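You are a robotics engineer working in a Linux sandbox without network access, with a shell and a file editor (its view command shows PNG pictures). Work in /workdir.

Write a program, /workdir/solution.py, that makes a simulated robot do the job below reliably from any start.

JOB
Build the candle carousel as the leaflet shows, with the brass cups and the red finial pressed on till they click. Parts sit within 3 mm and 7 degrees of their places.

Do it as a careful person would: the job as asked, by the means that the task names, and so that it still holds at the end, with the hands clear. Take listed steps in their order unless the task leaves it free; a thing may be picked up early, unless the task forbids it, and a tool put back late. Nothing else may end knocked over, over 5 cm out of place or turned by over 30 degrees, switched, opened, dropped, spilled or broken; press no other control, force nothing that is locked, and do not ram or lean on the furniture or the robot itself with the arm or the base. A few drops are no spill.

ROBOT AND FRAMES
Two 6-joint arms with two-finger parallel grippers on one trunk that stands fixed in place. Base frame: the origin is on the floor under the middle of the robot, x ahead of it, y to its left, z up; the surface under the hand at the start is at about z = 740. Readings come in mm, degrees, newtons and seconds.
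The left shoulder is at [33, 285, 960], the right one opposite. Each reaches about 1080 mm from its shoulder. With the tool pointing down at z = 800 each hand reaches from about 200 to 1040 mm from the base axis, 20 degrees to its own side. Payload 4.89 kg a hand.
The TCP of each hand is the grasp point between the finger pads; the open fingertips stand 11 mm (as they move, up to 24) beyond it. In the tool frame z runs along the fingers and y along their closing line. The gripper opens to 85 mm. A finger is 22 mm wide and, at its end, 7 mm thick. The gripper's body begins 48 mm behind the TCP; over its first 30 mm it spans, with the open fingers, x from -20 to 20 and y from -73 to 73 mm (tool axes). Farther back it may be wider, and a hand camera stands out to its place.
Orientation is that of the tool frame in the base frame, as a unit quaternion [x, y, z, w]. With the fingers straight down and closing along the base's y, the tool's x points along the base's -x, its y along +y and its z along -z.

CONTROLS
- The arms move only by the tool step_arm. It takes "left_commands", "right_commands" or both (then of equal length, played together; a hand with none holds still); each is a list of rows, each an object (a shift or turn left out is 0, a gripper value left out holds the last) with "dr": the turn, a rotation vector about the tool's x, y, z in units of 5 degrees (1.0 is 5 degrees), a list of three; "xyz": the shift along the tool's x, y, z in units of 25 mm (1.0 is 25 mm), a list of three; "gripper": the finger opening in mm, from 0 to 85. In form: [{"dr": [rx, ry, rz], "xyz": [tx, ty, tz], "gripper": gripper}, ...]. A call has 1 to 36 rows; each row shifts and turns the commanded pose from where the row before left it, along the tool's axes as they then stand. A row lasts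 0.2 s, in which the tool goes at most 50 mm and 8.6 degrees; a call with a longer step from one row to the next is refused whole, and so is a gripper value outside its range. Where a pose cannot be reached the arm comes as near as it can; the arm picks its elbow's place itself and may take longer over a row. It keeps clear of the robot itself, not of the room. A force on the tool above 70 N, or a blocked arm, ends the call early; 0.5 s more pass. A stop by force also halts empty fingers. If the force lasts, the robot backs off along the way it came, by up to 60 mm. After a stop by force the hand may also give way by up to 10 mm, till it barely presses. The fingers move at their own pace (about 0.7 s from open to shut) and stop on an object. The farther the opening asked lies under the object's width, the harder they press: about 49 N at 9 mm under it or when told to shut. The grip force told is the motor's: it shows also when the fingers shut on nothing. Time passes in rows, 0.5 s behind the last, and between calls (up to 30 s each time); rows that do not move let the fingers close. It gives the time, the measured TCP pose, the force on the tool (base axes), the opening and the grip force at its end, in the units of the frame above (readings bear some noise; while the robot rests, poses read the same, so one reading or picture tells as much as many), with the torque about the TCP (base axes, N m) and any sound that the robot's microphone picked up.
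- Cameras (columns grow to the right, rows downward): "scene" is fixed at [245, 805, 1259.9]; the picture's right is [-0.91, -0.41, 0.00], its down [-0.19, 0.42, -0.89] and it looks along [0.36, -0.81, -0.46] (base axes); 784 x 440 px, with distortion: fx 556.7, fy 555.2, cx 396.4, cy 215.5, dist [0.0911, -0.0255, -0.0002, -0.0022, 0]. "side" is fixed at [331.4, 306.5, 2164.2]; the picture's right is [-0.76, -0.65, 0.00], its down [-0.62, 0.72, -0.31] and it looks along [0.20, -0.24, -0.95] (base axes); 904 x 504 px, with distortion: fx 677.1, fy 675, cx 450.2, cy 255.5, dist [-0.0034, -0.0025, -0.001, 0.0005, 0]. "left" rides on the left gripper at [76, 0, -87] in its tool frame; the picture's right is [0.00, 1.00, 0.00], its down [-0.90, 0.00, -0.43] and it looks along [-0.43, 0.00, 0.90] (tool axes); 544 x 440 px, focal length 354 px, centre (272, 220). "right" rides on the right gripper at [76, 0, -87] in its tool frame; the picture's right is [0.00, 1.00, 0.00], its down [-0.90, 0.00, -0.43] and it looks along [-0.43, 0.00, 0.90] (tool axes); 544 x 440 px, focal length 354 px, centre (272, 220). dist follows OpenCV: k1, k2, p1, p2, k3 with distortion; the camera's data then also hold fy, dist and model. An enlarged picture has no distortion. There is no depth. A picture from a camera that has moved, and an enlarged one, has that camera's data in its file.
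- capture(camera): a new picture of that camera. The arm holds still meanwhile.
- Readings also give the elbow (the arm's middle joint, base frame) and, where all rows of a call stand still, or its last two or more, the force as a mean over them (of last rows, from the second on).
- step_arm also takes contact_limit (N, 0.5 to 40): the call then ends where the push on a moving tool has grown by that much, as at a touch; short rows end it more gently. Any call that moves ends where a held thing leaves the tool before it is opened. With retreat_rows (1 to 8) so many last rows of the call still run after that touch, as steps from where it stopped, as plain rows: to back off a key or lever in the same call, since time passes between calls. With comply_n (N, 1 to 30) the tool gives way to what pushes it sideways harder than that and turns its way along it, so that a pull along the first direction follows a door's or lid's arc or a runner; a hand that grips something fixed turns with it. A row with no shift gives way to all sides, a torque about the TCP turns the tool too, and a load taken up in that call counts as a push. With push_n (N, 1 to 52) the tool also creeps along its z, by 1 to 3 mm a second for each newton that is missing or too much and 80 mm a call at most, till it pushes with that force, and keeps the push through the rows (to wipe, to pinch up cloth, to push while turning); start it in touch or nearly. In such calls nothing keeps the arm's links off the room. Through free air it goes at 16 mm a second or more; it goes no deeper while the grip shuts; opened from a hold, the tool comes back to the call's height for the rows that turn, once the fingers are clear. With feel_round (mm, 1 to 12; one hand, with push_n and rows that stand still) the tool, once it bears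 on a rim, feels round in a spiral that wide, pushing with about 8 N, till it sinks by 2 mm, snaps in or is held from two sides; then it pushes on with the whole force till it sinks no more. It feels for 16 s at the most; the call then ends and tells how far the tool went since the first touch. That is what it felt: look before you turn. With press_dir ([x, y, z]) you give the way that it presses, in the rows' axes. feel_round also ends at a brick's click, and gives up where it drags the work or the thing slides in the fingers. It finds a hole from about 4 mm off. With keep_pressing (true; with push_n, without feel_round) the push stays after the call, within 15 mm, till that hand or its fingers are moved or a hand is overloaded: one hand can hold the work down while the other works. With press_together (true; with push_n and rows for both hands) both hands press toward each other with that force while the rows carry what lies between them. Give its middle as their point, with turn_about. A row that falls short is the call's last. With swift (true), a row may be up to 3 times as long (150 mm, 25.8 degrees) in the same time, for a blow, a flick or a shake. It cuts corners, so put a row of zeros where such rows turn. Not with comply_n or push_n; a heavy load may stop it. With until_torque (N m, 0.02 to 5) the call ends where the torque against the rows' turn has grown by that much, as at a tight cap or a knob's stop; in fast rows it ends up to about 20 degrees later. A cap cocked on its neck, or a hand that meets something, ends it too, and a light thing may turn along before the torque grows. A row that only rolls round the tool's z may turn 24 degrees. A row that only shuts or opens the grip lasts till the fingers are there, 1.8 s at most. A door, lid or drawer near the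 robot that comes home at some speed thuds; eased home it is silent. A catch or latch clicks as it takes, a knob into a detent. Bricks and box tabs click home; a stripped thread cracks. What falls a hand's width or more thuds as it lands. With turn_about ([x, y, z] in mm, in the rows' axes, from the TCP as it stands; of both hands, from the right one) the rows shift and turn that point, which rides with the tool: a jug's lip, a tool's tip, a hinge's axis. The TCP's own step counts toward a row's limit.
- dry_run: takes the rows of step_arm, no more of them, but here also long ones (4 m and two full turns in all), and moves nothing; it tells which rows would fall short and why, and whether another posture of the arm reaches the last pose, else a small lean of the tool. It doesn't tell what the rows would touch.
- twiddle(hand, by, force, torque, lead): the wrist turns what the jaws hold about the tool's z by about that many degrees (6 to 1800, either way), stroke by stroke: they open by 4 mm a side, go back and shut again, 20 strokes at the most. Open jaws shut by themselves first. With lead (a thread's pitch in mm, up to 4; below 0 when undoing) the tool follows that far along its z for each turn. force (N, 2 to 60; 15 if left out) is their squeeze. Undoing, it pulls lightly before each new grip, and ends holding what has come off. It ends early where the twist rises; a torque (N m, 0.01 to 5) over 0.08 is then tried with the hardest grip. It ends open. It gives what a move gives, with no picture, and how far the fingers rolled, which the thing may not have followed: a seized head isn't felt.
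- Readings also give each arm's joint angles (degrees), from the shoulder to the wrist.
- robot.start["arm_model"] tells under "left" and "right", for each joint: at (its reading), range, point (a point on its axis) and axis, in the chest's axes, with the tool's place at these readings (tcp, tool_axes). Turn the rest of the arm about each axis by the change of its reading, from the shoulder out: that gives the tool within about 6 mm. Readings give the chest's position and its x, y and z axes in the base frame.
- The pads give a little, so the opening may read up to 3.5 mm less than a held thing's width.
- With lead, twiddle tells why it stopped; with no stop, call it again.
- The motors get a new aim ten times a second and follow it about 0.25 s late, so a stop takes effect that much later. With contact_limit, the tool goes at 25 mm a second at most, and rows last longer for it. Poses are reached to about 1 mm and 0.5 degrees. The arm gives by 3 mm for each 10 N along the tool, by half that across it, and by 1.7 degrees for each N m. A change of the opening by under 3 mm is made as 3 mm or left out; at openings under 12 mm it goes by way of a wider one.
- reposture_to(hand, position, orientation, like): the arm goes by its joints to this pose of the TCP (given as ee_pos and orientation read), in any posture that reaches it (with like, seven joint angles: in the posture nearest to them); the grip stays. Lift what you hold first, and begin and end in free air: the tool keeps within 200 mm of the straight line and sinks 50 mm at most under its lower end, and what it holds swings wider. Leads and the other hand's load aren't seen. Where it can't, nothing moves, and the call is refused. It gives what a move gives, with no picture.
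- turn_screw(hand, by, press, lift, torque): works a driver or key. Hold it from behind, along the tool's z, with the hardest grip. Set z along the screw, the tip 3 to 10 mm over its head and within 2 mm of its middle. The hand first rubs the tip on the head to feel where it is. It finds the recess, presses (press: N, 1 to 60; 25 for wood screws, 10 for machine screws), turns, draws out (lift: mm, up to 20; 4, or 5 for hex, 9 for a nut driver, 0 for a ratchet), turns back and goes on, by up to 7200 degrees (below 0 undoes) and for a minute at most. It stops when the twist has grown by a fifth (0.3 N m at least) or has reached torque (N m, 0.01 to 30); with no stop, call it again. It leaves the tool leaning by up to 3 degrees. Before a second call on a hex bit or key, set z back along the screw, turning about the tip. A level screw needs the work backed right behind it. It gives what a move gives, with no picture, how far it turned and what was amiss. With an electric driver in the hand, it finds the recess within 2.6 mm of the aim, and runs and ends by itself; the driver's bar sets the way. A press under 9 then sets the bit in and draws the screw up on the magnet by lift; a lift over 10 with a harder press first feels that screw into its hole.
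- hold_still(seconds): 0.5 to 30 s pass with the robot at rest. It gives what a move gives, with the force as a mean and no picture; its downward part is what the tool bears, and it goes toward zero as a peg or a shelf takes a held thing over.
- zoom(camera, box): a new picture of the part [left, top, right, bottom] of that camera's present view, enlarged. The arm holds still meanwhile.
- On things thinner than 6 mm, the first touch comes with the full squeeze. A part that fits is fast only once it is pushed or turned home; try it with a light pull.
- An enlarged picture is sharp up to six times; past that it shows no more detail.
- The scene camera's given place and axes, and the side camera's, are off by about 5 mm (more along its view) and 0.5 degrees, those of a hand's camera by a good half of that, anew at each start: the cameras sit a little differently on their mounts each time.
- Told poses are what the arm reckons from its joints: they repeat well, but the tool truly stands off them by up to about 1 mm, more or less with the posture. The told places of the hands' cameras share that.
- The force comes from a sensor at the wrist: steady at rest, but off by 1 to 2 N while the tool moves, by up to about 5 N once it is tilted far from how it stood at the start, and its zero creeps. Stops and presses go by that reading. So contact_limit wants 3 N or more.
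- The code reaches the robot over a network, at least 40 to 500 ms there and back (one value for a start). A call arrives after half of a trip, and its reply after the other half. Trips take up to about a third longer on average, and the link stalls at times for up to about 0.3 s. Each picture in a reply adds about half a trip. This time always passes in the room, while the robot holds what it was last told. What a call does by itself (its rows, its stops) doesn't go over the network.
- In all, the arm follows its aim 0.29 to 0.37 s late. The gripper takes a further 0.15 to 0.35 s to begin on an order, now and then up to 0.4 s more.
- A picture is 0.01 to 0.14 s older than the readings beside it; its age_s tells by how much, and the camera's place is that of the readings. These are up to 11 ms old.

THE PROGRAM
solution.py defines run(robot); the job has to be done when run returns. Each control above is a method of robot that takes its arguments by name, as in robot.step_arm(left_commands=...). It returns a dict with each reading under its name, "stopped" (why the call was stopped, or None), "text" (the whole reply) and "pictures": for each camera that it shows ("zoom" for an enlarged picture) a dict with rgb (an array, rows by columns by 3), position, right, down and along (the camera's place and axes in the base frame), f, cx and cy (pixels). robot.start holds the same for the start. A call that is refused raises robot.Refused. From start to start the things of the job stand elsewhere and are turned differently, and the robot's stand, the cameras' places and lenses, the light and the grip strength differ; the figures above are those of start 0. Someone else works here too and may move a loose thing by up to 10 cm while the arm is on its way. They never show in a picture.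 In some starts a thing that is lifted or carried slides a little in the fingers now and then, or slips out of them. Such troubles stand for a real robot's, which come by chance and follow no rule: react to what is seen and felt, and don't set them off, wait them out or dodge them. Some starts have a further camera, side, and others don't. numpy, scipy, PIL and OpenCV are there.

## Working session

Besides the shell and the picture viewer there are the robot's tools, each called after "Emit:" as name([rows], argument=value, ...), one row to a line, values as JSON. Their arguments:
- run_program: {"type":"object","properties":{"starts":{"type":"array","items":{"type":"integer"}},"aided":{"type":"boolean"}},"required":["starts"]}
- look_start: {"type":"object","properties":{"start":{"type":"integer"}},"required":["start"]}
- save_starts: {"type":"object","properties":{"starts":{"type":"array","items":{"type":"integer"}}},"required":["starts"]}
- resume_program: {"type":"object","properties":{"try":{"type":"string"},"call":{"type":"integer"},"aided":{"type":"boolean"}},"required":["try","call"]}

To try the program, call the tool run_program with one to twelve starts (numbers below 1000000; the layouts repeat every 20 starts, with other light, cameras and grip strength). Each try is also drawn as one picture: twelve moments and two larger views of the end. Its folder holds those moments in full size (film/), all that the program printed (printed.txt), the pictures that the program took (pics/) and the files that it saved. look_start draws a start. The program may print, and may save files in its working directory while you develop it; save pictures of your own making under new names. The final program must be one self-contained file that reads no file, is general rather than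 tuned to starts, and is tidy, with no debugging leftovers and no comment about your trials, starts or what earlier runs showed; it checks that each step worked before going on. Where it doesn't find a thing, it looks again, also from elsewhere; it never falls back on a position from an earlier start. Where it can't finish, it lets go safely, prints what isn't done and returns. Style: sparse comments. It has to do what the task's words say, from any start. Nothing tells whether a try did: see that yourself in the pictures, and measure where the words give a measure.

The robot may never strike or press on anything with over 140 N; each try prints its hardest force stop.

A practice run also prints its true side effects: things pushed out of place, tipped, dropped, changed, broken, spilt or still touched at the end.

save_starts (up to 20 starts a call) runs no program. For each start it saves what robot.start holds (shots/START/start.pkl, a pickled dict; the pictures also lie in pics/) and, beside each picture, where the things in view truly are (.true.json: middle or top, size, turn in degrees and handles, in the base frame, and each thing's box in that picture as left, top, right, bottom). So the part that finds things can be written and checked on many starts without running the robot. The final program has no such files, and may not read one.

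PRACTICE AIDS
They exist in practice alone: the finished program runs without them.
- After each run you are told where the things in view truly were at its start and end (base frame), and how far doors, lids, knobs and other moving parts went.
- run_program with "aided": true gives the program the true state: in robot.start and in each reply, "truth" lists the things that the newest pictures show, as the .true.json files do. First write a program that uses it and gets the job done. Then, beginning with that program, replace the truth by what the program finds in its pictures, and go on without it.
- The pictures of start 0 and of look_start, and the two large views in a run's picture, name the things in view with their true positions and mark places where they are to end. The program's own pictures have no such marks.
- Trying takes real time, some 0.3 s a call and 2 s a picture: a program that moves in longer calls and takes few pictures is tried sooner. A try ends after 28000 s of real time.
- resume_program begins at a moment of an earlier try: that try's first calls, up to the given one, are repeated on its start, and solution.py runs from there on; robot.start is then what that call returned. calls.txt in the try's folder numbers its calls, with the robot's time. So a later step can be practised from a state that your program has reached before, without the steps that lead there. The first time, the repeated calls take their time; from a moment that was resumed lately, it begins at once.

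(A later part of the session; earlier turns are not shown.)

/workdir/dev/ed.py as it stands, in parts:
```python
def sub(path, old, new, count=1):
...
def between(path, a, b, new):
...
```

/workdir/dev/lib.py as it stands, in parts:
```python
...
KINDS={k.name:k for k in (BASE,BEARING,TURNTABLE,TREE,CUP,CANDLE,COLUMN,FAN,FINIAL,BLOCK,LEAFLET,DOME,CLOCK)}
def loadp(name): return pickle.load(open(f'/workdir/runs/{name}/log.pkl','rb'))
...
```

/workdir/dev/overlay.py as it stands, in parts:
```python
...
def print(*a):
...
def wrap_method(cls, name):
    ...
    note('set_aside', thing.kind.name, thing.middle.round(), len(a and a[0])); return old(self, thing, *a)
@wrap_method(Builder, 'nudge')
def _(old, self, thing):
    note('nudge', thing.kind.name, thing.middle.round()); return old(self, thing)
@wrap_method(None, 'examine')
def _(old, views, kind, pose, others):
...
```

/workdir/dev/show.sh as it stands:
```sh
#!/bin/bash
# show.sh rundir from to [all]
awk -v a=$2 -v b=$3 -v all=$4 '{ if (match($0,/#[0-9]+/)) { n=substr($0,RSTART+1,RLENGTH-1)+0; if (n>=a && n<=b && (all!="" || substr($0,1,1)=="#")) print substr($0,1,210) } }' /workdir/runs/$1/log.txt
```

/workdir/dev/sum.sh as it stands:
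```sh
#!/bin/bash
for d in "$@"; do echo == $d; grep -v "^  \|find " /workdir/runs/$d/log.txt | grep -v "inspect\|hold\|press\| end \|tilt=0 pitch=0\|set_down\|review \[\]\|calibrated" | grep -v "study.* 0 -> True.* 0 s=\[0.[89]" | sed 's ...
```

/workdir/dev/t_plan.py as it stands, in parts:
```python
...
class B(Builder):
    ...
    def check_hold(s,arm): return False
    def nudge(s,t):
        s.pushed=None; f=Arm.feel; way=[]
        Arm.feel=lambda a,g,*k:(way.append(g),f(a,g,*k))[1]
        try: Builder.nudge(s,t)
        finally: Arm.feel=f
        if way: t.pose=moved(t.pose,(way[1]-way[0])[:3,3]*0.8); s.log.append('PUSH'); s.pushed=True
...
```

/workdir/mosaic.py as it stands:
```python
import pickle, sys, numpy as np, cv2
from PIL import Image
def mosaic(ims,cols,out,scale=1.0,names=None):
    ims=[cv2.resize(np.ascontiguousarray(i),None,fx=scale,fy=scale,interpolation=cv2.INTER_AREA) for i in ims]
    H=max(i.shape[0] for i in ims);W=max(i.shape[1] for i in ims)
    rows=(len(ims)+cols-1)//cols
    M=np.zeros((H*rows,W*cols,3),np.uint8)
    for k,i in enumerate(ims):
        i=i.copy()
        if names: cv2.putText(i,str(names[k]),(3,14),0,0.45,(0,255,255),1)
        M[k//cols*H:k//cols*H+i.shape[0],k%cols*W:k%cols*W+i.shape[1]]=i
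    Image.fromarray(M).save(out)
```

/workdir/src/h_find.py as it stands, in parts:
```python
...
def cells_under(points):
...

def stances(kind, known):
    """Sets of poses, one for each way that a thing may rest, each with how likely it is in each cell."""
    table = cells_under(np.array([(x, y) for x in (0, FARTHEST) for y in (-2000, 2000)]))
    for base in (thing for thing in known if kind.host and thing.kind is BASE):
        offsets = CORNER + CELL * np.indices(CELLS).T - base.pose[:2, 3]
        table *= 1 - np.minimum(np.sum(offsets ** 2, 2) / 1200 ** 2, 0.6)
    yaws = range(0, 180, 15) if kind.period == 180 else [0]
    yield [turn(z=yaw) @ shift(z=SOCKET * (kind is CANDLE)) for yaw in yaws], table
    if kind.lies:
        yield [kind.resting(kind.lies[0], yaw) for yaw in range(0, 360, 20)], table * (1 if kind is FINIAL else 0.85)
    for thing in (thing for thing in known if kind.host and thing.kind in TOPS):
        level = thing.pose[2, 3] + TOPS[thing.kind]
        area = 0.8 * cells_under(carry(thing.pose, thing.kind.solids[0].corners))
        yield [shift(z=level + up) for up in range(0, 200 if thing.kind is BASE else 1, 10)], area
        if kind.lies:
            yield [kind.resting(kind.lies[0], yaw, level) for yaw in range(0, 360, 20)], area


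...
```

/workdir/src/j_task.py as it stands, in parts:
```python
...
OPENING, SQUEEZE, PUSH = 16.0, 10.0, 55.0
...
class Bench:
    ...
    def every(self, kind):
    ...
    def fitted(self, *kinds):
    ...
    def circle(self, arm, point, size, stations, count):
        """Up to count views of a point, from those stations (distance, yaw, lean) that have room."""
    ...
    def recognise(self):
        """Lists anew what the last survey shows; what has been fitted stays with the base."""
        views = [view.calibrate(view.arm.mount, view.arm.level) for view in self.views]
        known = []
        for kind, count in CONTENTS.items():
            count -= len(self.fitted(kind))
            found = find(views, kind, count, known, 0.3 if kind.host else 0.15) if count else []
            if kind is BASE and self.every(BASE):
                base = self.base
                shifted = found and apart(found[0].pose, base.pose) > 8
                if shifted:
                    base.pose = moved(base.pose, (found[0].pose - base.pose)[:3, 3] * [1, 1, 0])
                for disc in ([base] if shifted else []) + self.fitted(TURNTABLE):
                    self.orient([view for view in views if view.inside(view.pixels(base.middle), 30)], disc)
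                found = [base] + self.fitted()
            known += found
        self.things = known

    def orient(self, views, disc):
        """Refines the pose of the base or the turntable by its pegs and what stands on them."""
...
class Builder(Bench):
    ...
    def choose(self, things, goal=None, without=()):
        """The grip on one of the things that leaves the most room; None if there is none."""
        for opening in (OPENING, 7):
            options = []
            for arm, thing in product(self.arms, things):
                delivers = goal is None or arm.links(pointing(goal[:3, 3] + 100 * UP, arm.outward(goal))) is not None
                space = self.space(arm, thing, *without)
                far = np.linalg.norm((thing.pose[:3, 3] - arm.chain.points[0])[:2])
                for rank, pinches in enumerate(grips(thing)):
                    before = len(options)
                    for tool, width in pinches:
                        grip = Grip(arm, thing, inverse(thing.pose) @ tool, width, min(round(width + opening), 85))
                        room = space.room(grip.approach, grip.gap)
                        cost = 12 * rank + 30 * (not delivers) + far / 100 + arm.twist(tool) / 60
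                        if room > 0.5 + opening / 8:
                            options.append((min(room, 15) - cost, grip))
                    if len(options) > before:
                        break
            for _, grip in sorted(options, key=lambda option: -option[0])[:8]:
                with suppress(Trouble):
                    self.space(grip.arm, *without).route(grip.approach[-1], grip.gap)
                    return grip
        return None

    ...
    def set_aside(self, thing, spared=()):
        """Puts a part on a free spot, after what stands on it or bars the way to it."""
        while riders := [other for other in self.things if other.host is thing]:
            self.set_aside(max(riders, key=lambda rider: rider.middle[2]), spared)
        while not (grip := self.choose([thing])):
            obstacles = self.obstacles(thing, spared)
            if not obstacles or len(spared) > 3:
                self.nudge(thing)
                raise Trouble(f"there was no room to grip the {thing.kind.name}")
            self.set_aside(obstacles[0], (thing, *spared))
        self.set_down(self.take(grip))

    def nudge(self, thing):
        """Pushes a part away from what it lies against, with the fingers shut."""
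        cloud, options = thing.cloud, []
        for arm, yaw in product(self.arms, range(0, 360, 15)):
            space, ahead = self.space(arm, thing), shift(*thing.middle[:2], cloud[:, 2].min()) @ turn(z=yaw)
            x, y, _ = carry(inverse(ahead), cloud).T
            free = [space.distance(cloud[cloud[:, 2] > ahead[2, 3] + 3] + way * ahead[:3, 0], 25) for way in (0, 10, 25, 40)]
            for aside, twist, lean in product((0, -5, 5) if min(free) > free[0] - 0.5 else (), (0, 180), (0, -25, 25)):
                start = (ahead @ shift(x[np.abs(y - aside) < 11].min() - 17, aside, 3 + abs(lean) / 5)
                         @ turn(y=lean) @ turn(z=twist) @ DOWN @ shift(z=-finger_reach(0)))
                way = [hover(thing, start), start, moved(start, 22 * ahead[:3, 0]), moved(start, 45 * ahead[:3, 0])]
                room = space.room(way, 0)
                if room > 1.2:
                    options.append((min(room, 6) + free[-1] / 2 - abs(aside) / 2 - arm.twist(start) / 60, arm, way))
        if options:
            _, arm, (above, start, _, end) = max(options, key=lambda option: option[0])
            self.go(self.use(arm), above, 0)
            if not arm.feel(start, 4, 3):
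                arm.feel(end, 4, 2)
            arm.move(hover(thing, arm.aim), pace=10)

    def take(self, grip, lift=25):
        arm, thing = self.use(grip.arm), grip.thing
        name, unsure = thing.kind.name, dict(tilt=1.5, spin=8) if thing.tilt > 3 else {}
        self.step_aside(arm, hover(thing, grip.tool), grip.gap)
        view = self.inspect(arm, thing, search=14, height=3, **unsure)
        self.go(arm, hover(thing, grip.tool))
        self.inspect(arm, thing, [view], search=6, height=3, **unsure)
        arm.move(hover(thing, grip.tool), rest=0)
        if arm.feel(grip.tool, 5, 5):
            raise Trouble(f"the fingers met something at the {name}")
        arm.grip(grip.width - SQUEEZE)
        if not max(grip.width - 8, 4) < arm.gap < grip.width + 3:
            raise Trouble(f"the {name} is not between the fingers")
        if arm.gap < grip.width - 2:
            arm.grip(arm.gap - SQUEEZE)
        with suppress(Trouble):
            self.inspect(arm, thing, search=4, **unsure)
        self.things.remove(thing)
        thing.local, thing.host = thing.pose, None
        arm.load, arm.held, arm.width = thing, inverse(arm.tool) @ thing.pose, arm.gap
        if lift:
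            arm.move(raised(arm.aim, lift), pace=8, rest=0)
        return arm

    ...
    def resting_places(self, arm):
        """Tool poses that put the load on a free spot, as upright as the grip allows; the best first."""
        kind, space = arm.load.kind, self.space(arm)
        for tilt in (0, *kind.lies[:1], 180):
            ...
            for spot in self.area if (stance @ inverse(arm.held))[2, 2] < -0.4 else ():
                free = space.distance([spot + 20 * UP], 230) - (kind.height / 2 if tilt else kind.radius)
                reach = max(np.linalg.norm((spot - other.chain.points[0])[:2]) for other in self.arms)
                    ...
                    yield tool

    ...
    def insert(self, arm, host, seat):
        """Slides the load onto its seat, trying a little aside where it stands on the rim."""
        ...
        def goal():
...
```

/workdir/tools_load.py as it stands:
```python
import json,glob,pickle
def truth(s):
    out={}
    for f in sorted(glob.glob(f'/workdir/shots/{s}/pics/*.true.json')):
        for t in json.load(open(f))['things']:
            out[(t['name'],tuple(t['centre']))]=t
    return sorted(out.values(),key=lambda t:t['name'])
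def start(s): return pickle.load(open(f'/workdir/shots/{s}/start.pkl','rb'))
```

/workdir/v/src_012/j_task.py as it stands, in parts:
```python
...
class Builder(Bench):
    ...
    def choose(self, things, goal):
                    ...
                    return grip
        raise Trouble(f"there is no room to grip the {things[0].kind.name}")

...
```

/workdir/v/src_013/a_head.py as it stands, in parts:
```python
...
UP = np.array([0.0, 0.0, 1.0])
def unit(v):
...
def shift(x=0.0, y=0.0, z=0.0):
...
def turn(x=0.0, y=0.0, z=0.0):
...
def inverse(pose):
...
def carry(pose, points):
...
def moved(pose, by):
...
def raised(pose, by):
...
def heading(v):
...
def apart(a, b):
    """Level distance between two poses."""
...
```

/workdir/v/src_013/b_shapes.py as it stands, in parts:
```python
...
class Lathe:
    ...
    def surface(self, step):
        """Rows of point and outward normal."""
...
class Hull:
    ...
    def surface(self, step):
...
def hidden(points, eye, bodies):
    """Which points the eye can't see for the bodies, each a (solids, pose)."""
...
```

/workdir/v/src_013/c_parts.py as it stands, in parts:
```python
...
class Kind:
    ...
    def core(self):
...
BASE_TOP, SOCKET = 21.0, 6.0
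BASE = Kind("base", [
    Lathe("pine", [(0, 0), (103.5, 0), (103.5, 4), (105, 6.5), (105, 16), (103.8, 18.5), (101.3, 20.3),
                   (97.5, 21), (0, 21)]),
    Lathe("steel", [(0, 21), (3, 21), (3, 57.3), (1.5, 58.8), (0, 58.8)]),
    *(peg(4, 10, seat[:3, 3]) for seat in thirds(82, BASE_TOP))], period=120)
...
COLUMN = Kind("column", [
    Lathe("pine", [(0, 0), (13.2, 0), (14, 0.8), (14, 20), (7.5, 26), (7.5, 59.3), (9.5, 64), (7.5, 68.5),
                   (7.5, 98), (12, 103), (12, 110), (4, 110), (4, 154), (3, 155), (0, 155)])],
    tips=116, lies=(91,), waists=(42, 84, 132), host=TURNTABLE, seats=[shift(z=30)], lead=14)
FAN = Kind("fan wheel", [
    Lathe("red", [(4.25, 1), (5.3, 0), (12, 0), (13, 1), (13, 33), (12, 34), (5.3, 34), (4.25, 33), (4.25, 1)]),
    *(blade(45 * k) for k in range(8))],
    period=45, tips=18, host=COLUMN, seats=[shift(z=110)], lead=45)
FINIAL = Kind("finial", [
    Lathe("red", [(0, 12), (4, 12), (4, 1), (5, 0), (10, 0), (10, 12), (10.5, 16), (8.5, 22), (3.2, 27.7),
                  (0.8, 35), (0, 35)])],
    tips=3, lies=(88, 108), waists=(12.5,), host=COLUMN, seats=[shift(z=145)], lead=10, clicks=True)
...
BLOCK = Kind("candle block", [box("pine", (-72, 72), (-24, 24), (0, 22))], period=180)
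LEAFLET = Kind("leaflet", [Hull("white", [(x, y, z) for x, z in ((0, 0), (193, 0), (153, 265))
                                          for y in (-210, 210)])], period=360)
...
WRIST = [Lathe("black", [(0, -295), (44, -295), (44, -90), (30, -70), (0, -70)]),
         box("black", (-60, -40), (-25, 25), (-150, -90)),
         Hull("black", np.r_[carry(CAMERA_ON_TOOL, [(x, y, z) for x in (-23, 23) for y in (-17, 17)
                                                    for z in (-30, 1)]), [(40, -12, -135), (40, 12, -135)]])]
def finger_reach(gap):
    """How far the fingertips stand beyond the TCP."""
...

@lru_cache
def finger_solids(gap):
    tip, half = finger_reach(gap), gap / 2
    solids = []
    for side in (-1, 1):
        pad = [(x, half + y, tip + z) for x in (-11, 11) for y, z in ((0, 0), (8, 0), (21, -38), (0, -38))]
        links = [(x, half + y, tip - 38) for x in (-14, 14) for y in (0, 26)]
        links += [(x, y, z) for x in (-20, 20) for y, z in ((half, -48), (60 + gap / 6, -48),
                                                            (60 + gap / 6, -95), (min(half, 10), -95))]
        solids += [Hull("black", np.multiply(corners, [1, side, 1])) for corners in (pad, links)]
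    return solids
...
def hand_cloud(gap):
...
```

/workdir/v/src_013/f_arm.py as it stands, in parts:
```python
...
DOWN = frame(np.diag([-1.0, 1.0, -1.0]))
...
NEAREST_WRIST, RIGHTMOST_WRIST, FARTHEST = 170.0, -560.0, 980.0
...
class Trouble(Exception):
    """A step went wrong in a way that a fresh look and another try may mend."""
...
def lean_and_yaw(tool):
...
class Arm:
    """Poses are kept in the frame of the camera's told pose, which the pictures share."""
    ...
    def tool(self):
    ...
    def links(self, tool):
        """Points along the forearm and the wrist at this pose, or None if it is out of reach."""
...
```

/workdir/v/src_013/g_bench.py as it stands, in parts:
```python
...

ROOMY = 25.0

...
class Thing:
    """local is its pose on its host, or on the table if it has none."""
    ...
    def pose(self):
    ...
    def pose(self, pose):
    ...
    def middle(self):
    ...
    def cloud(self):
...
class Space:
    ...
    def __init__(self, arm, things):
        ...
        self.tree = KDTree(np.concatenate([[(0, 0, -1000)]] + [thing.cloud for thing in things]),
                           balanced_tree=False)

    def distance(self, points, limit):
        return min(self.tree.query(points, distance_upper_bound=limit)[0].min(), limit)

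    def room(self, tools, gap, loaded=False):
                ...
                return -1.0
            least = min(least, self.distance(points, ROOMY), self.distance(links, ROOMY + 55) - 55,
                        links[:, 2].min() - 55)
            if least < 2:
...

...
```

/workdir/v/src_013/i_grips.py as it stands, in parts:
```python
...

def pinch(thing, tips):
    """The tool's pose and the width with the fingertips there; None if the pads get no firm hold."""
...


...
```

```bash
cd /workdir; dev/show.sh 014_start129 770 830 all | grep -v "find " | cut -c1-250 | tail -42; grep "forearm" runs/014_start129/log.txt | head -3 | cut -c1-400
```

```text
  #780 t=2514.0 l 26r  [427.7, 225.6, 1065.5] F [1.4, 0.92, 0.64] g 85.3 0.1  
  #782 t=2520.7 l 26r  [570.2, 59.6, 1066.0] F [1.13, 0.57, 0.06] g 85.3 0.0  
#783 review [] twist 1.4 80 89 79 86 84 76 87 90 0 87 91 87 97 90 83 86 81 81 0 91 88 87 86 90 94 91 80 86 0 86 90 83 88 84 88 86
#783 set_aside finial [626. -60.  10.] 0
#783 nudge finial [626. -60.  10.]
  #784 t=2557.2 l 26r  [379.5, 550.7, 1101.2] F [0.36, -0.46, 0.26] g 85.3 0.0  
  #785 t=2565.2 r 34r  [596.9, -60.1, 798.6] F [0.21, -0.22, 0.1] g 0.0 28.4  
  #786 t=2567.4 r 11r {'contact_limit': 4} [596.9, -60.2, 786.6] F [0.3, -0.2, 0.8] g 0.0 27.6 stopped in row 7 (right hand): TOUCH 
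  #787 t=2569.4 r 5r  [596.9, -60.2, 798.9] F [0.62, -0.42, 0.32] g 0.0 27.6  
#787 TROUBLE Looking again: there was no room to grip the finial
  #788 t=2571.0 r 3r  [596.9, -60.2, 798.9] F [0.75, -0.39, 0.4] g 0.0 28.3  
  #789 t=2573.8 r 9r  [596.5, -60.2, 849.2] F [-0.2, -0.9, -0.7] g 0.0 28.1  
  #790 t=2580.0 r 25r  [374.9, -221.1, 1114.0] F [0.89, 0.31, 0.34] g 85.3 0.1  
  #792 t=2584.3 r 14r  [603.8, -219.9, 1114.1] F [0.51, -0.02, 0.42] g 85.3 0.0  
  #794 t=2589.4 r 18r  [381.3, -480.5, 1101.3] F [-0.1, -0.63, 0.49] g 85.3 0.1  
  #795 t=2594.9 l 22r  [372.2, 110.8, 1112.7] F [0.44, -0.38, 0.14] g 85.3 0.1  
  #797 t=2599.2 l 14r  [602.3, 111.1, 1113.0] F [0.22, -0.82, 0.24] g 85.3 0.0  
  #799 t=2604.2 l 16r  [602.3, 401.0, 1112.8] F [0.35, -0.8, 0.1] g 85.3 0.1  
  #801 t=2608.6 l 14r  [372.5, 400.5, 1112.8] F [0.44, -0.27, 0.15] g 85.3 0.2  
  #803 t=2647.0 l 36r  [639.2, -42.8, 895.7] F [0.5, -0.2, -0.1] g 85.3 0.1  
  #804 t=2649.0 l 5r  [639.2, -42.1, 870.8] F [0.26, -0.4, 0.14] g 85.3 0.1  
  #806 t=2656.0 l 25r  [605.4, -47.9, 870.5] F [0.96, -0.61, 0.17] g 85.3 0.1  
  #808 t=2663.0 l 26r  [617.1, -81.1, 870.8] F [0.73, -0.39, 0.26] g 85.3 0.1  
#809 study finial [625. -61.  11.] 88 -> True [626. -62.  11.] 88 s=[0.99, 0.99, 0.81] | true-est [0.3 0.7 0.5] tilt 88
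  #810 t=2672.3 l 36r  [614.8, 271.8, 1064.8] F [-0.4, -1.2, 0.4] g 85.3 0.1  
  #811 t=2675.7 l 12r  [614.8, 337.6, 1065.1] F [-0.48, -0.89, 0.46] g 85.3 0.1  
  #813 t=2682.5 l 26r  [427.2, 224.6, 1064.9] F [1.11, 0.41, 0.11] g 85.3 0.1  
  #815 t=2689.4 l 26r  [571.0, 59.7, 1064.9] F [0.69, 0.06, -0.48] g 85.3 0.1  
#816 review [] twist 1.3 78 85 81 87 85 86 84 88 0 85 92 86 97 90 80 85 79 83 0 89 87 84 85 89 94 90 80 86 0 87 90 88 89 89 84 85
#816 set_aside finial [626. -62.  11.] 0
#816 nudge finial [626. -62.  11.]
  #817 t=2727.9 l 36r  [598.5, -25.7, 971.6] F [0.6, -0.1, 0.5] g 0.0 37.2  
  #818 t=2731.2 l 9r  [603.4, -29.3, 825.0] F [0.03, -0.18, 0.94] g 0.0 38.1 stopped in row 9 (left hand): the arm was blocked (forearm on something outside); the commanded pose is now the measured one {'the le
#818 TROUBLE Looking again: the left arm did not get there (stopped in row 9 (left hand): the arm was blocked (forearm on something outside); the commanded pose is now the measured one)
  #819 t=2732.8 l 3r  [603.4, -29.3, 825.0] F [0.15, -0.29, 1.06] g 0.0 37.7  {'hardest press of base, trunk or arm so far': '74 N', 'stops so far': 1}
  #820 t=2735.6 l 9r  [603.2, -29.7, 875.0] F [0.2, 0.2, 0.8] g 0.0 37.7  {'hardest press of base, trunk or arm so far': '74 N', 'stops so far': 1}
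  #821 t=2742.3 l 28r  [553.4, 71.0, 1112.7] F [0.52, -1.41, -0.07] g 85.3 0.0  {'hardest press of base, trunk or arm so far': '74 N', 'stops so far': 1}
  #823 t=2746.3 l 12r  [729.0, 97.1, 1112.6] F [-0.35, -0.94, 0.16] g 85.3 0.1  {'hardest press of base, trunk or arm so far': '74 N', 'stops so far': 1}
  #825 t=2751.1 l 16r  [782.8, 361.1, 1112.2] F [-0.24, -1.15, -0.14] g 85.3 0.1  {'hardest press of base, trunk or arm so far': '74 N', 'stops so far': 1}
  #827 t=2755.4 l 14r  [553.0, 361.2, 1111.9] F [0.55, -1.16, 0.09] g 85.3 0.1  {'hardest press of base, trunk or arm so far': '74 N', 'stops so far': 1}
  #829 t=2760.0 l 15r  [379.9, 550.7, 1099.7] F [0.48, -0.47, 0.0] g 85.3 0.1  {'hardest press of base, trunk or arm so far': '74 N', 'stops so far': 1}
  #830 t=2764.3 r 16r  [553.7, -260.0, 1113.8] F [0.97, 0.0, 0.94] g 85.3 0.0  {'hardest press of base, trunk or arm so far': '74 N', 'stops so far': 1}
  #818 t=2731.2 l 9r  [603.4, -29.3, 825.0] F [0.03, -0.18, 0.94] g 0.0 38.1 stopped in row 9 (left hand): the arm was blocked (forearm on something outside); the commanded pose is now the measured one {'the left forearm leant on something, up to 74 N': '', 'hardest press of base, trunk or arm so far': '74 N', 'stops so far': 1}
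#818 TROUBLE Looking again: the left arm did not get there (stopped in row 9 (left hand): the arm was blocked (forearm on something outside); the commanded pose is now the measured one)
  #849 t=2893.9 l 9r  [609.3, -23.7, 825.5] F [0.75, -0.55, 0.98] g 0.0 36.3 stopped in row 9 (left hand): the arm was blocked (forearm on something outside); the commanded pose is now the measured one {'the left forearm leant on something, up to 79 N': '', 'hardest press of base, trunk or arm so far': '79 N', 'stops so far': 2}
```

View /workdir/runs/014_start129/film.png

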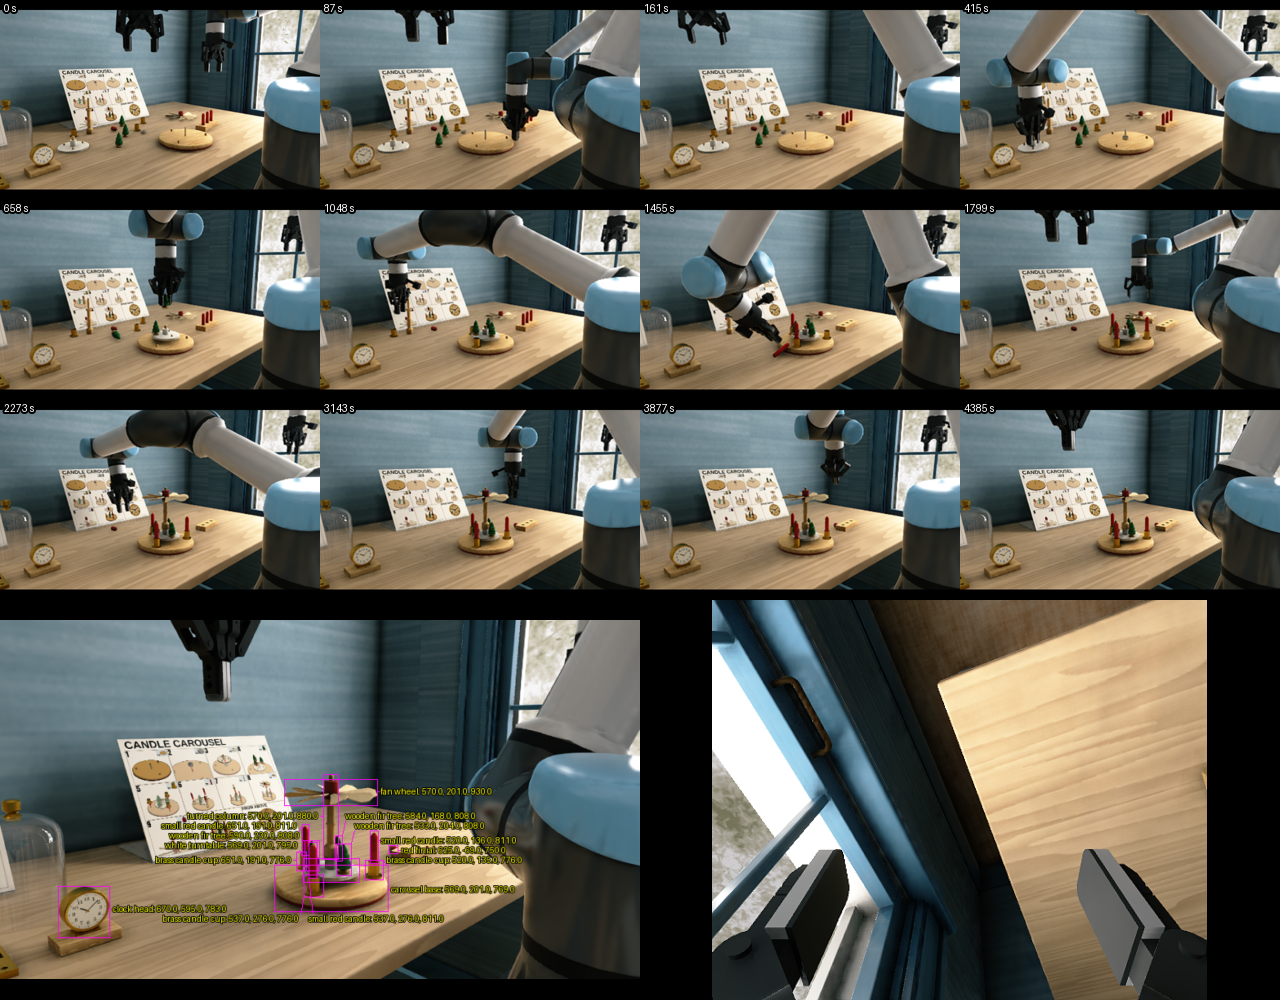

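```bash
cd /workdir; grep -n "^818\|^ *818\b" runs/014_start129/calls.txt | cut -c1-300; sed -n 818,820p runs/014_start129/calls.txt | cut -c1-400; ls runs/014_start129 runs/014_start117; cat runs/014_start117/* 2>/dev/null | head -5 | cut -c1-200; cat > /tmp/a.py <<'E'
exec(open('/workdir/dev/lib.py').read())
L=loadp('014_start129'); d=[d for d in L['views'] if d['n']<=816][-1]
class Fake:
    def __init__(s,n): s.start=start(n)
b=Builder(Fake(9)); b.things=[Thing(KINDS[n],p) for n,p,h in d['things']]
print([(t.kind.name,t.pose[:3,3].round()) for t in b.things if t.kind in (BLOCK,FINIAL,COLUMN,LEAFLET)])
t=b.every(FINIAL)[0]
def go(arm,goal,gap=None):
    print(arm.side,goal[:3,3],lean_and_yaw(goal)); l=arm.links(goal); c=b.every(COLUMN)[0].cloud
    D=np.linalg.norm(l[:,None]-c[None],axis=2); print(D.min(1).round()); print(l[[0,13,18,22]].round())
    raise SystemExit
b.go=go; b.use=lambda a:a
print(len(hand_cloud(30)))
b.nudge(t)
E
python3 /tmp/a.py
```

```text
818:818 2731.2 s step_arm
818 2731.2 s step_arm
819 2732.8 s step_arm
820 2735.6 s step_arm
runs/014_start117:
log.txt
pics
printed.txt
solution.py

runs/014_start129:
calls.txt
film
film.png
log.pkl
log.txt
pics
printed.txt
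solution.py
  #1 t=1.5 l 3r  [532.7, 324.4, 1083.5] F [-0.07, -0.08, 0.03] g 85.2 0.1  
  #2 t=3.1 r 3r  [640.6, -202.2, 1090.2] F [-0.01, 0.03, 0.0] g 85.2 0.0  
  #3 t=8.3 r 20r  [380.2, -479.8, 1100.0] F [-0.31, 0.42, 0.05] g 85.2 0.0  
  #4 t=12.2 l 14r  [523.1, 129.8, 1112.4] F [1.46, 0.1, 0.27] g 85.2 0.0  
  #6 t=16.8 l 14r  [743.7, 133.0, 1113.6] F [1.16, 0.24, 0.05] g 85.2 0.1  
[('leaflet', array([955., 151.,   1.])), ('leaflet', array([148., -61.,   0.])), ('column', array([569., 202.,  63.])), ('candle block', array([ 596., -104.,    2.])), ('finial', array([638., -74.,  10.]))]
2492
left [599.46 -26.23  60.6 ] (array([-21.65, -12.5 ,   0.  ]), -59.999999999999986)
[447. 417. 387. 357. 327. 297. 267. 237. 207. 177. 147. 118.  89.  61.  61.  72.  93. 118. 146. 146. 141. 148. 165.]
[[295. 311. 557.]
 [513. 217. 245.]
 [462. 100. 245.]
 [569.  26. 189.]]
```

```bash
cd /workdir; python3 - <<'E'
import sys; sys.path.insert(0,'/workdir')
from tools_load import start
import numpy as np
s=start(9); m=s['arm_model']['left']
for k in m: print(k, np.round(m[k],2).tolist())
print(s['left_elbow'], s['chest position'])
E
ls runs/014_start129/film
```

```text
at [-6.13, 0.58, 0.0, 98.96, 99.54, 89.96, -6.05]
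range [[-170.0, 170.0], [-95.0, 112.0], [0.0, 0.0], [2.0, 164.0], [-66.0, 273.0], [-170.0, 170.0], [-175.0, 175.0]]
point [[60.0, 420.0, 0.0], [74.7, 282.8, 0.0], [74.7, 282.8, 0.0], [65.0, 413.5, 425.0], [449.4, 454.8, 360.0], [463.0, 328.5, 360.0], [562.4, 339.1, 260.0]]
axis [[0.0, 0.0, -1.0], [-0.11, 0.99, 0.0], [0.0, 0.0, 0.0], [-0.11, 0.99, 0.0], [0.11, -0.99, 0.0], [0.99, 0.11, 0.0], [-0.0, 0.0, 1.0]]
00_0s.png
01_87s.png
02_161s.png
03_415s.png
04_658s.png
05_1048s.png
06_1455s.png
07_1799s.png
08_2273s.png
09_3143s.png
10_3877s.png
11_4385s.pngTraceback (most recent call last):
  File "<stdin>", line 5, in <module>
    return _wrapfunc(a, 'round', decimals=decimals, out=out)
    return _wrapit(obj, method, *args, **kwds)
    result = getattr(arr, method)(*args, **kwds)
numpy._core._exceptions._UFuncOutputCastingError: Cannot cast ufunc 'multiply' output from dtype('float64') to dtype('bool') with casting rule 'same_kind'
```

```bash
cd /workdir; cp -r src v/src_014; cat > /tmp/e.py <<'E'
import sys; sys.path.insert(0,'/workdir/dev')
from ed import *
J='/workdir/src/j_task.py'; H='/workdir/src/h_find.py'; G='/workdir/src/g_bench.py'; C='/workdir/src/c_parts.py'
between(C,'@lru_cache\ndef hand_cloud',None,'''@lru_cache
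def hand_cloud(gap):
    pads, links = finger_solids(gap)[::2], finger_solids(gap)[1::2]
    edges = [np.linspace(a, b, 16) for pad in pads for a, b, *_ in pad.edges]
    skins = [solid.surface(step)[:, :3] for solids, step in ((pads, 2.8), (links, 6.0), (WRIST, 12.0))
             for solid in solids]
    return np.concatenate(edges + skins)


''')
sub(G,'ROOMY = 25.0','ROOMY, LINK_RADIUS = 25.0, 75.0')
sub(G,'''self.distance(links, ROOMY + 55) - 55,
                        links[:, 2].min() - 55)''','''links[:, 2].min() - LINK_RADIUS,
                        self.distance(links, ROOMY + LINK_RADIUS) - LINK_RADIUS)''')
sub(J,'''                found = [base] + self.fitted()
''','''                found = [base] + self.fitted()
            elif not kind.host and self.surveys > 1:
                found = [next((new for new in found if apart(new.pose, old.pose) < 120), old)
                         for old in self.every(kind)] or found
''')
sub(H,'''    table = cells_under(np.array([(x, y) for x in (0, FARTHEST) for y in (-2000, 2000)]))''',
'''    table = cells_under(np.array(list(product((600 * (kind is LEAFLET), FARTHEST), (-2000, 2000)))))''')
E
python3 /tmp/e.py; cat > dev/t_nudge.py <<'E'
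exec(open('/workdir/dev/lib.py').read())
class Fake:
    def __init__(s,n): s.start=start(n)
ims=[]
for run,n,name in eval(sys.argv[1]):
    L=loadp(run); d=[d for d in L['views'] if d['n']<=n][-1]
    b=Builder(Fake(int(run[-3:])%20)); b.things=[Thing(KINDS[k],p) for k,p,h in d['things'] if p[0,3]>160]
    t=[t for t in b.every(KINDS[name]) if t.tilt>30][0]
    t0=time.time(); g=b.choose([t]); print(run,n,t.middle.round(),'grip',g and (g.width,g.gap,g.tool[:3,2]),time.time()-t0)
    way=[]; Arm.feel=lambda a,g,*k: way.append(g); Arm.move=lambda *a,**k: None; b.go=lambda *a: None; b.use=lambda a:a
    t0=time.time(); b.nudge(t); print([w[:3,3].round() for w in way],way and lean_and_yaw(way[0]),time.time()-t0)
    im=np.full((400,400,3),255,np.uint8)
    def dots(P,c):
        for p in P[P[:,2]<25]: cv2.circle(im,tuple(np.round((p[:2]-t.middle[:2])*2.5+200).astype(int).tolist()),1,c,-1)
    for o in b.things: dots(o.cloud,(0,0,255) if o is t else (150,150,150))
    for w,c in zip(way,((255,0,0),(0,160,0))): dots(carry(w,hand_cloud(0)),c)
    ims.append(im)
print(len(hand_cloud(30)))
cv2.imwrite('/workdir/v/a.png',np.hstack(ims))
E
python3 dev/t_nudge.py "[('014_start120',404,'tree'),('014_start120',439,'tree'),('014_start129',783,'finial'),('014_start129',1135,'finial')]"
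```

```text
014_start120 404 [ 620. -160.   12.] grip None 1.7236933708190918
[array([ 578., -130.,   30.]), array([ 617., -153.,   30.])] (array([-12.5 , -21.65,   0.  ]), -30.000000000000036) 9.426979541778564
014_start120 439 [ 635. -183.   12.] grip None 1.9203591346740723
[array([ 617., -214.,   30.]), array([ 640., -175.,   30.])] (array([-21.65,  12.5 ,   0.  ]), 59.999999999999986) 4.73689079284668
014_start129 783 [626. -60.  10.] grip None 1.8896479606628418
[array([626., -39.,  29.]), array([638., -83.,  29.])] (array([24.15,  6.47, -0.  ]), -75.00000000000003) 7.69430685043335
014_start129 1135 [626. -60.  10.] grip None 1.793619155883789
[array([626., -39.,  29.]), array([638., -83.,  29.])] (array([24.15,  6.47, -0.  ]), -75.00000000000003) 7.040971279144287
2822
```

View /workdir/v/a.png

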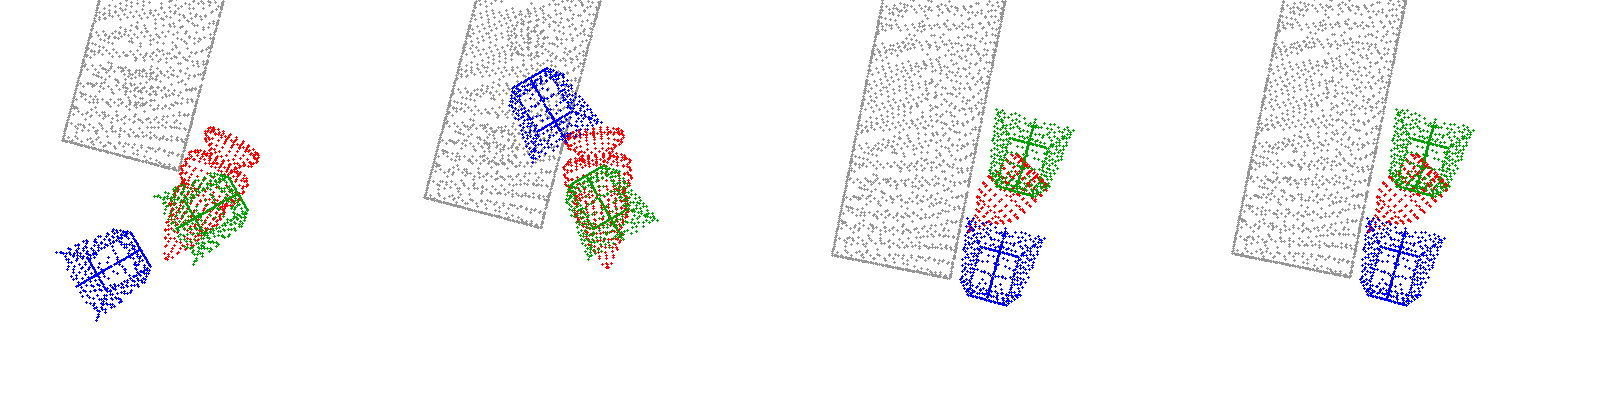

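```bash
cd /workdir; cat > /tmp/e.py <<'E'
import sys; sys.path.insert(0,'/workdir/dev')
from ed import *
J='/workdir/src/j_task.py'; I='/workdir/src/i_grips.py'; G='/workdir/src/g_bench.py'
between(J,'    def nudge(self','    def take(self','')
sub(J,'''                self.nudge(thing)
                raise Trouble(f"there was no room''','''                raise Trouble(f"there is no room''')
sub(J,'for opening in (OPENING, 7):','for opening, ways in ((OPENING, grips), (7, grips), (9, rough_grips)):')
sub(J,'enumerate(grips(thing))','enumerate(ways(thing))')
sub(G,'''                           balanced_tree=False)
''','''                           balanced_tree=False)
        self.slabs = [(thing.kind.solids[:1], thing.pose) for thing in things if thing.kind in (BASE, BLOCK)]
''')
sub(G,'''        return min(self.tree.query(points, distance_upper_bound=limit)[0].min(), limit)''',
'''        if hidden(points[points[:, 2] < BASE_TOP], 1e5 * UP, self.slabs).any():
            return 0.0
        return min(self.tree.query(points, distance_upper_bound=limit)[0].min(), limit)''')
sub(J,'space.distance([spot + 20 * UP], 230)','space.distance(spot[None] + 20 * UP, 230)')
between(I,'def pinch(',None,'''def pinch(thing, tips, slack=1.5):
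    """The tool's pose and the width with the fingertips there; None if the pads get no firm hold."""
    x, y, z = carry(inverse(tips) @ thing.pose, thing.kind.core.cloud).T
    near, firm = y[(np.abs(x) < 13) & (z < 2)], y[(np.abs(x) < 8) & (z < -2) & (z > -36)]
    if not len(firm) or np.ptp(near) > min(np.ptp(firm) + slack, 79):
        return None
    return tips @ shift(y=(near.max() + near.min()) / 2, z=-finger_reach(np.ptp(near))), np.ptp(near)


def lowered(thing, poses):
    """Those fingertip poses that close level, each a little lower but clear of what the thing lies on."""
    floor = thing.cloud[:, 2].min()
    return [raised(tips, max(floor + 2.5 + 11 * abs(tips[2, 0]) - tips[2, 3], -4))
            for tips in poses if abs(tips[2, 1]) < 0.05]


def grips(thing):
    """Sets of what pinch gives, the best set first. Pitch is the tool's angle to the thing's axis."""
    kind, along = thing.kind, turn(z=heading(thing.pose[:3, 2]))
    pose = thing.pose if kind.period else shift(*thing.pose[:3, 3]) @ along @ turn(y=thing.tilt)
    rolls = np.arange(22.5, 360, 45) if kind is FAN else np.arange(0, 360, 15)

    def pitched(heights, pitches):
        return [pose @ shift(z=height) @ turn(z=roll) @ turn(y=pitch) @ DOWN
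                for height, pitch, roll in product(heights, pitches, rolls)]

    ends = [shift(*thing.middle) @ along @ turn(z=yaw) @ turn(y=lean) @ DOWN
            for yaw in (-90, 90) for lean in (-20, 0, 20) if 70 < thing.tilt < 115]
    sides = lowered(thing, pitched(kind.waists, np.outer((55, 70, 85, 100, 115, 135), (1, -1)).ravel()))
    others = lowered(thing, pitched(kind.waists, (-155, 155, 180)) + ends)
    for poses in (*(pitched([kind.tips + pitch / 5], {pitch, -pitch}) for pitch in (0, 15, 30)),
                  lowered(thing, pitched(kind.waists[:1], (52, 58))),  # these can stand it up, camera on top
                  sides, others,
                  [moved(tips, unit(tips[:3, 0] * [1, 1, 0]) * aside)
                   for tips in pitched([kind.tips], [0]) + sides + others for aside in (-6, 6)]):
        found = [pinch(thing, tips) for tips in poses if tips[2, 2] < -0.63 and abs(tips[2, 1]) < 0.6]
        if any(found):
            yield [grip for grip in found if grip]


def rough_grips(thing):
    """Slantwise pinches for a part that lies against something; they hold it or turn it away."""
    for asides in ((0,), (-4, 4), (-8, 8), (-12, 12)):
        poses = [shift(*thing.middle) @ turn(z=yaw) @ shift(x=aside) @ turn(y=lean) @ DOWN
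                 for aside, yaw, lean in product(asides, range(0, 360, 10), (0, -20, 20))]
        yield [grip for tips in lowered(thing, poses) if (grip := pinch(thing, tips, slack=20))]
''')
O='/workdir/dev/overlay.py'
between(O,"@wrap_method(Builder, 'nudge')","@wrap_method(None, 'examine')",'')
P='/workdir/dev/t_plan.py'
between(P,"    def nudge(s,t):","    def take(s","")
N='/workdir/dev/t_nudge.py'
between(N,"    way=[]; Arm","    im=np.full","")
sub(N,"    for w,c in zip(way,((255,0,0),(0,160,0))): dots(carry(w,hand_cloud(0)),c)","    if g: dots(carry(g.tool,hand_cloud(g.gap)),(255,0,0))")
E
python3 /tmp/e.py; python3 dev/t_nudge.py "[('014_start120',404,'tree'),('014_start120',439,'tree'),('014_start129',783,'finial'),('014_start129',1135,'finial')]"; dev/sum.sh 014_start119 014_start129 | head -70
```

```text
014_start120 404 [ 620. -160.   12.] grip (np.float64(55.87606830237049), 65, array([-0.26, -0.22, -0.94])) 3.2257320880889893
014_start120 439 [ 635. -183.   12.] grip (np.float64(53.82740577616768), 63, array([-0.32, -0.12, -0.94])) 2.48579740524292
014_start129 783 [626. -60.  10.] grip (np.float64(33.66656507697593), 43, array([-0.34, -0.06, -0.94])) 2.0308377742767334
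014_start129 1135 [626. -60.  10.] grip (np.float64(33.61389774910723), 43, array([-0.34, -0.06, -0.94])) 2.127182722091675
2822
== 014_start119
#71 TROUBLE TESTDROP bearing from [615.  68. 128.]
#106 TROUBLE TESTDROP bearing from [573.  67. 128.]
#229 TROUBLE TESTDROP tree from [485.  94. 142.]
#244 fallen: wooden fir tree [788. 106.  12.] tilt 102 yaw 66.0
#251 study tree [787. 107.  12.] 102 -> True [787. 107.  12.] 102 s=[0.87, 0.91, 0.84] | true-est [ 1. -1.  0.] tilt 102
#258 take tree left tilt=102 pitch=100 lean=2 twist=35 width=27 gap=43
#272 take tree left tilt=102 pitch=58 lean=44 twist=108 width=27 gap=43
#349 TROUBLE TESTDROP brass cup from [541. 147. 123.]
#364 fallen: brass candle cup [578. 175.  14.] tilt 104 yaw 125.0
#372 study brass cup [577. 175.  14.] 103 -> True [577. 175.  14.] 104 s=[0.84, 0.85, 0.85] | true-est [ 0.7 -0.4  0.3] tilt 104
#386 take brass cup left tilt=104 pitch=58 lean=46 twist=127 width=21 gap=37
#398 TROUBLE TESTDROP brass cup from [539. 230.  54.]
#497 TROUBLE TESTDROP candle from [590. 108. 110.]
#602 TROUBLE TESTDROP candle from [463.  -9. 111.]
#617 fallen: small red candle [457. -52.  20.] tilt 67 yaw 0.0
#623 study candle [456. -57.   7.] 90 -> True [456. -55.  20.] 67 s=[0.92, 0.92, 0.92] | true-est [0.4 0.4 0.8] tilt 67
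#632 take candle right tilt=67 pitch=58 lean=9 twist=50 width=14 gap=30
#688 TROUBLE TESTDROP column from [660. 190. 137.]
#703 fallen: turned column [727. 292.  13.] tilt 91 yaw 151.0
#712 study column [726. 292.  13.] 91 -> True [726. 293.  13.] 91 s=[0.93, 0.91, 0.92] | true-est [ 1.3 -0.5  0. ] tilt 91
#719 take column left tilt=91 pitch=58 lean=33 twist=120 width=15 gap=31
#746 TROUBLE TESTDROP column from [512.  70. 137.]
#761 fallen: wooden fir tree [443.  94.  71.] tilt 15 yaw 96.0 turned column [608.  32.  21.] tilt 103 yaw -110.0
#767 study column [607.  35.  13.] 91 -> True [607.  31.  21.] 103 s=[0.79, 0.76, 0.8] | true-est [ 1.1  0.9 -0.3] tilt 103
#776 review ['tree'] twist -0.3 90 86 77 76 91 52 89 90 92 91 87 83 80 77 89 44 86 92 93 93 88 84 80 77 86 43 88 92 88 87
#776 TROUBLE out of place or in the way: tree
#791 fallen: wooden fir tree [443.  94.  71.] tilt 15 yaw 96.0 turned column [608.  32.  21.] tilt 103 yaw -110.0
#799 study tree [441.  93.  69.] 0 -> True [442.  95.  71.] 15 s=[0.89, 0.9, 0.91] | true-est [ 1.  -0.5  0.5] tilt 15
#806 take tree left tilt=15 pitch=0 lean=15 twist=13 width=27 gap=43
#834 take column left tilt=90 pitch=55 lean=35 twist=4 width=8 gap=24
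#838 TROUBLE the column is not where it was
#853 fallen: turned column [608.  32.  21.] tilt 103 yaw -110.0
#859 study column [605.  34.  13.] 91 -> True [607.  31.  21.] 103 s=[0.82, 0.74, 0.81] | true-est [ 1.1  0.9 -0.3] tilt 103
#868 take column right tilt=103 pitch=58 lean=45 twist=133 width=16 gap=32
#897 TROUBLE TESTDROP column from [541.  74. 137.]
#960 TROUBLE TESTDROP fan wheel from [578. -50. 277.]
#974 fallen: fan wheel [580. -53.  26.] tilt 8 yaw -80.0
#981 study fan wheel [580. -49.  16.] 0 -> True [579. -52.  26.] 9 s=[0.86, 0.89, 0.93] | true-est [ 0.7 -0.7 -0.2] tilt 8
#988 take fan wheel right tilt=9 pitch=0 lean=9 twist=10 width=26 gap=42
#1018 take finial right tilt=88 pitch=70 lean=18 twist=4 width=20 gap=36
#1033 take finial right tilt=88 pitch=58 lean=30 twist=163 width=20 gap=36
#1060 TROUBLE TESTDROP finial from [515.  99. 315.]
#1081 study finial [788.  -1.  11.] 88 -> True [789.  -0.  11.] 88 s=[0.91, 0.91, 0.93] | true-est [ 1.  -0.5  0.5] tilt 88
#1088 take finial right tilt=88 pitch=58 lean=30 twist=60 width=20 gap=36
cpu 1509 pictures 387
== 014_start129
#38 TROUBLE the views of the base don't agree
#155 TROUBLE TESTDROP tree from [629. 255. 142.]
#170 fallen: wooden fir tree [755. 289.  12.] tilt 102 yaw -155.0
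#192 study tree [755. 289.  12.] 102 -> True [756. 288.  12.] 102 s=[0.8, 0.9, 0.85] | true-est [-0.7  1.  -0.1] tilt 102
#234 take tree left tilt=102 pitch=58 lean=44 twist=7 width=27 gap=43
#324 TROUBLE the brass cup is not where it was
#339 orient turntable 2.4 s=0.85
#416 TROUBLE TESTDROP candle from [560. 310. 136.]
#431 fallen: small red candle [557. 326.  18.] tilt 69 yaw 129.0
#445 study candle [563. 323.   7.] 90 -> True [558. 323.  19.] 69 s=[0.88, 0.94, 0.93] | true-est [-0.9  0.8  0.2] tilt 69
#476 take candle left tilt=69 pitch=115 lean=46 twist=82 width=14 gap=30
#493 take candle left tilt=90 pitch=58 lean=32 twist=21 width=14 gap=30
#534 align -2.3
#562 TROUBLE TESTDROP column from [608. 190. 137.]
#577 fallen: turned column [753. -83.  13.] tilt 91 yaw 107.0
#584 study column [753. -82.  14.] 91 -> True [754. -82.  13.] 91 s=[0.91, 0.87, 0.9] | true-est [-1.1 -0.7  0. ] tilt 91
#592 take column right tilt=91 pitch=100 lean=9 twist=2 width=15 gap=31
#607 take column left tilt=91 pitch=58 lean=33 twist=97 width=15 gap=31
#621 TROUBLE TESTDROP column from [710.  20.  15.]
#710 take finial left tilt=88 pitch=100 lean=12 twist=6 width=20 gap=36
#724 take finial right tilt=88 pitch=58 lean=30 twist=37 width=20 gap=36
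#755 TROUBLE TESTDROP finial from [607. 191. 315.]
#775 study finial [626. -61.  11.] 88 -> True [626. -60.  10.] 88 s=[0.9, 0.94, 0.93] | true-est [-0.3 -1.2  0.5] tilt 88
```

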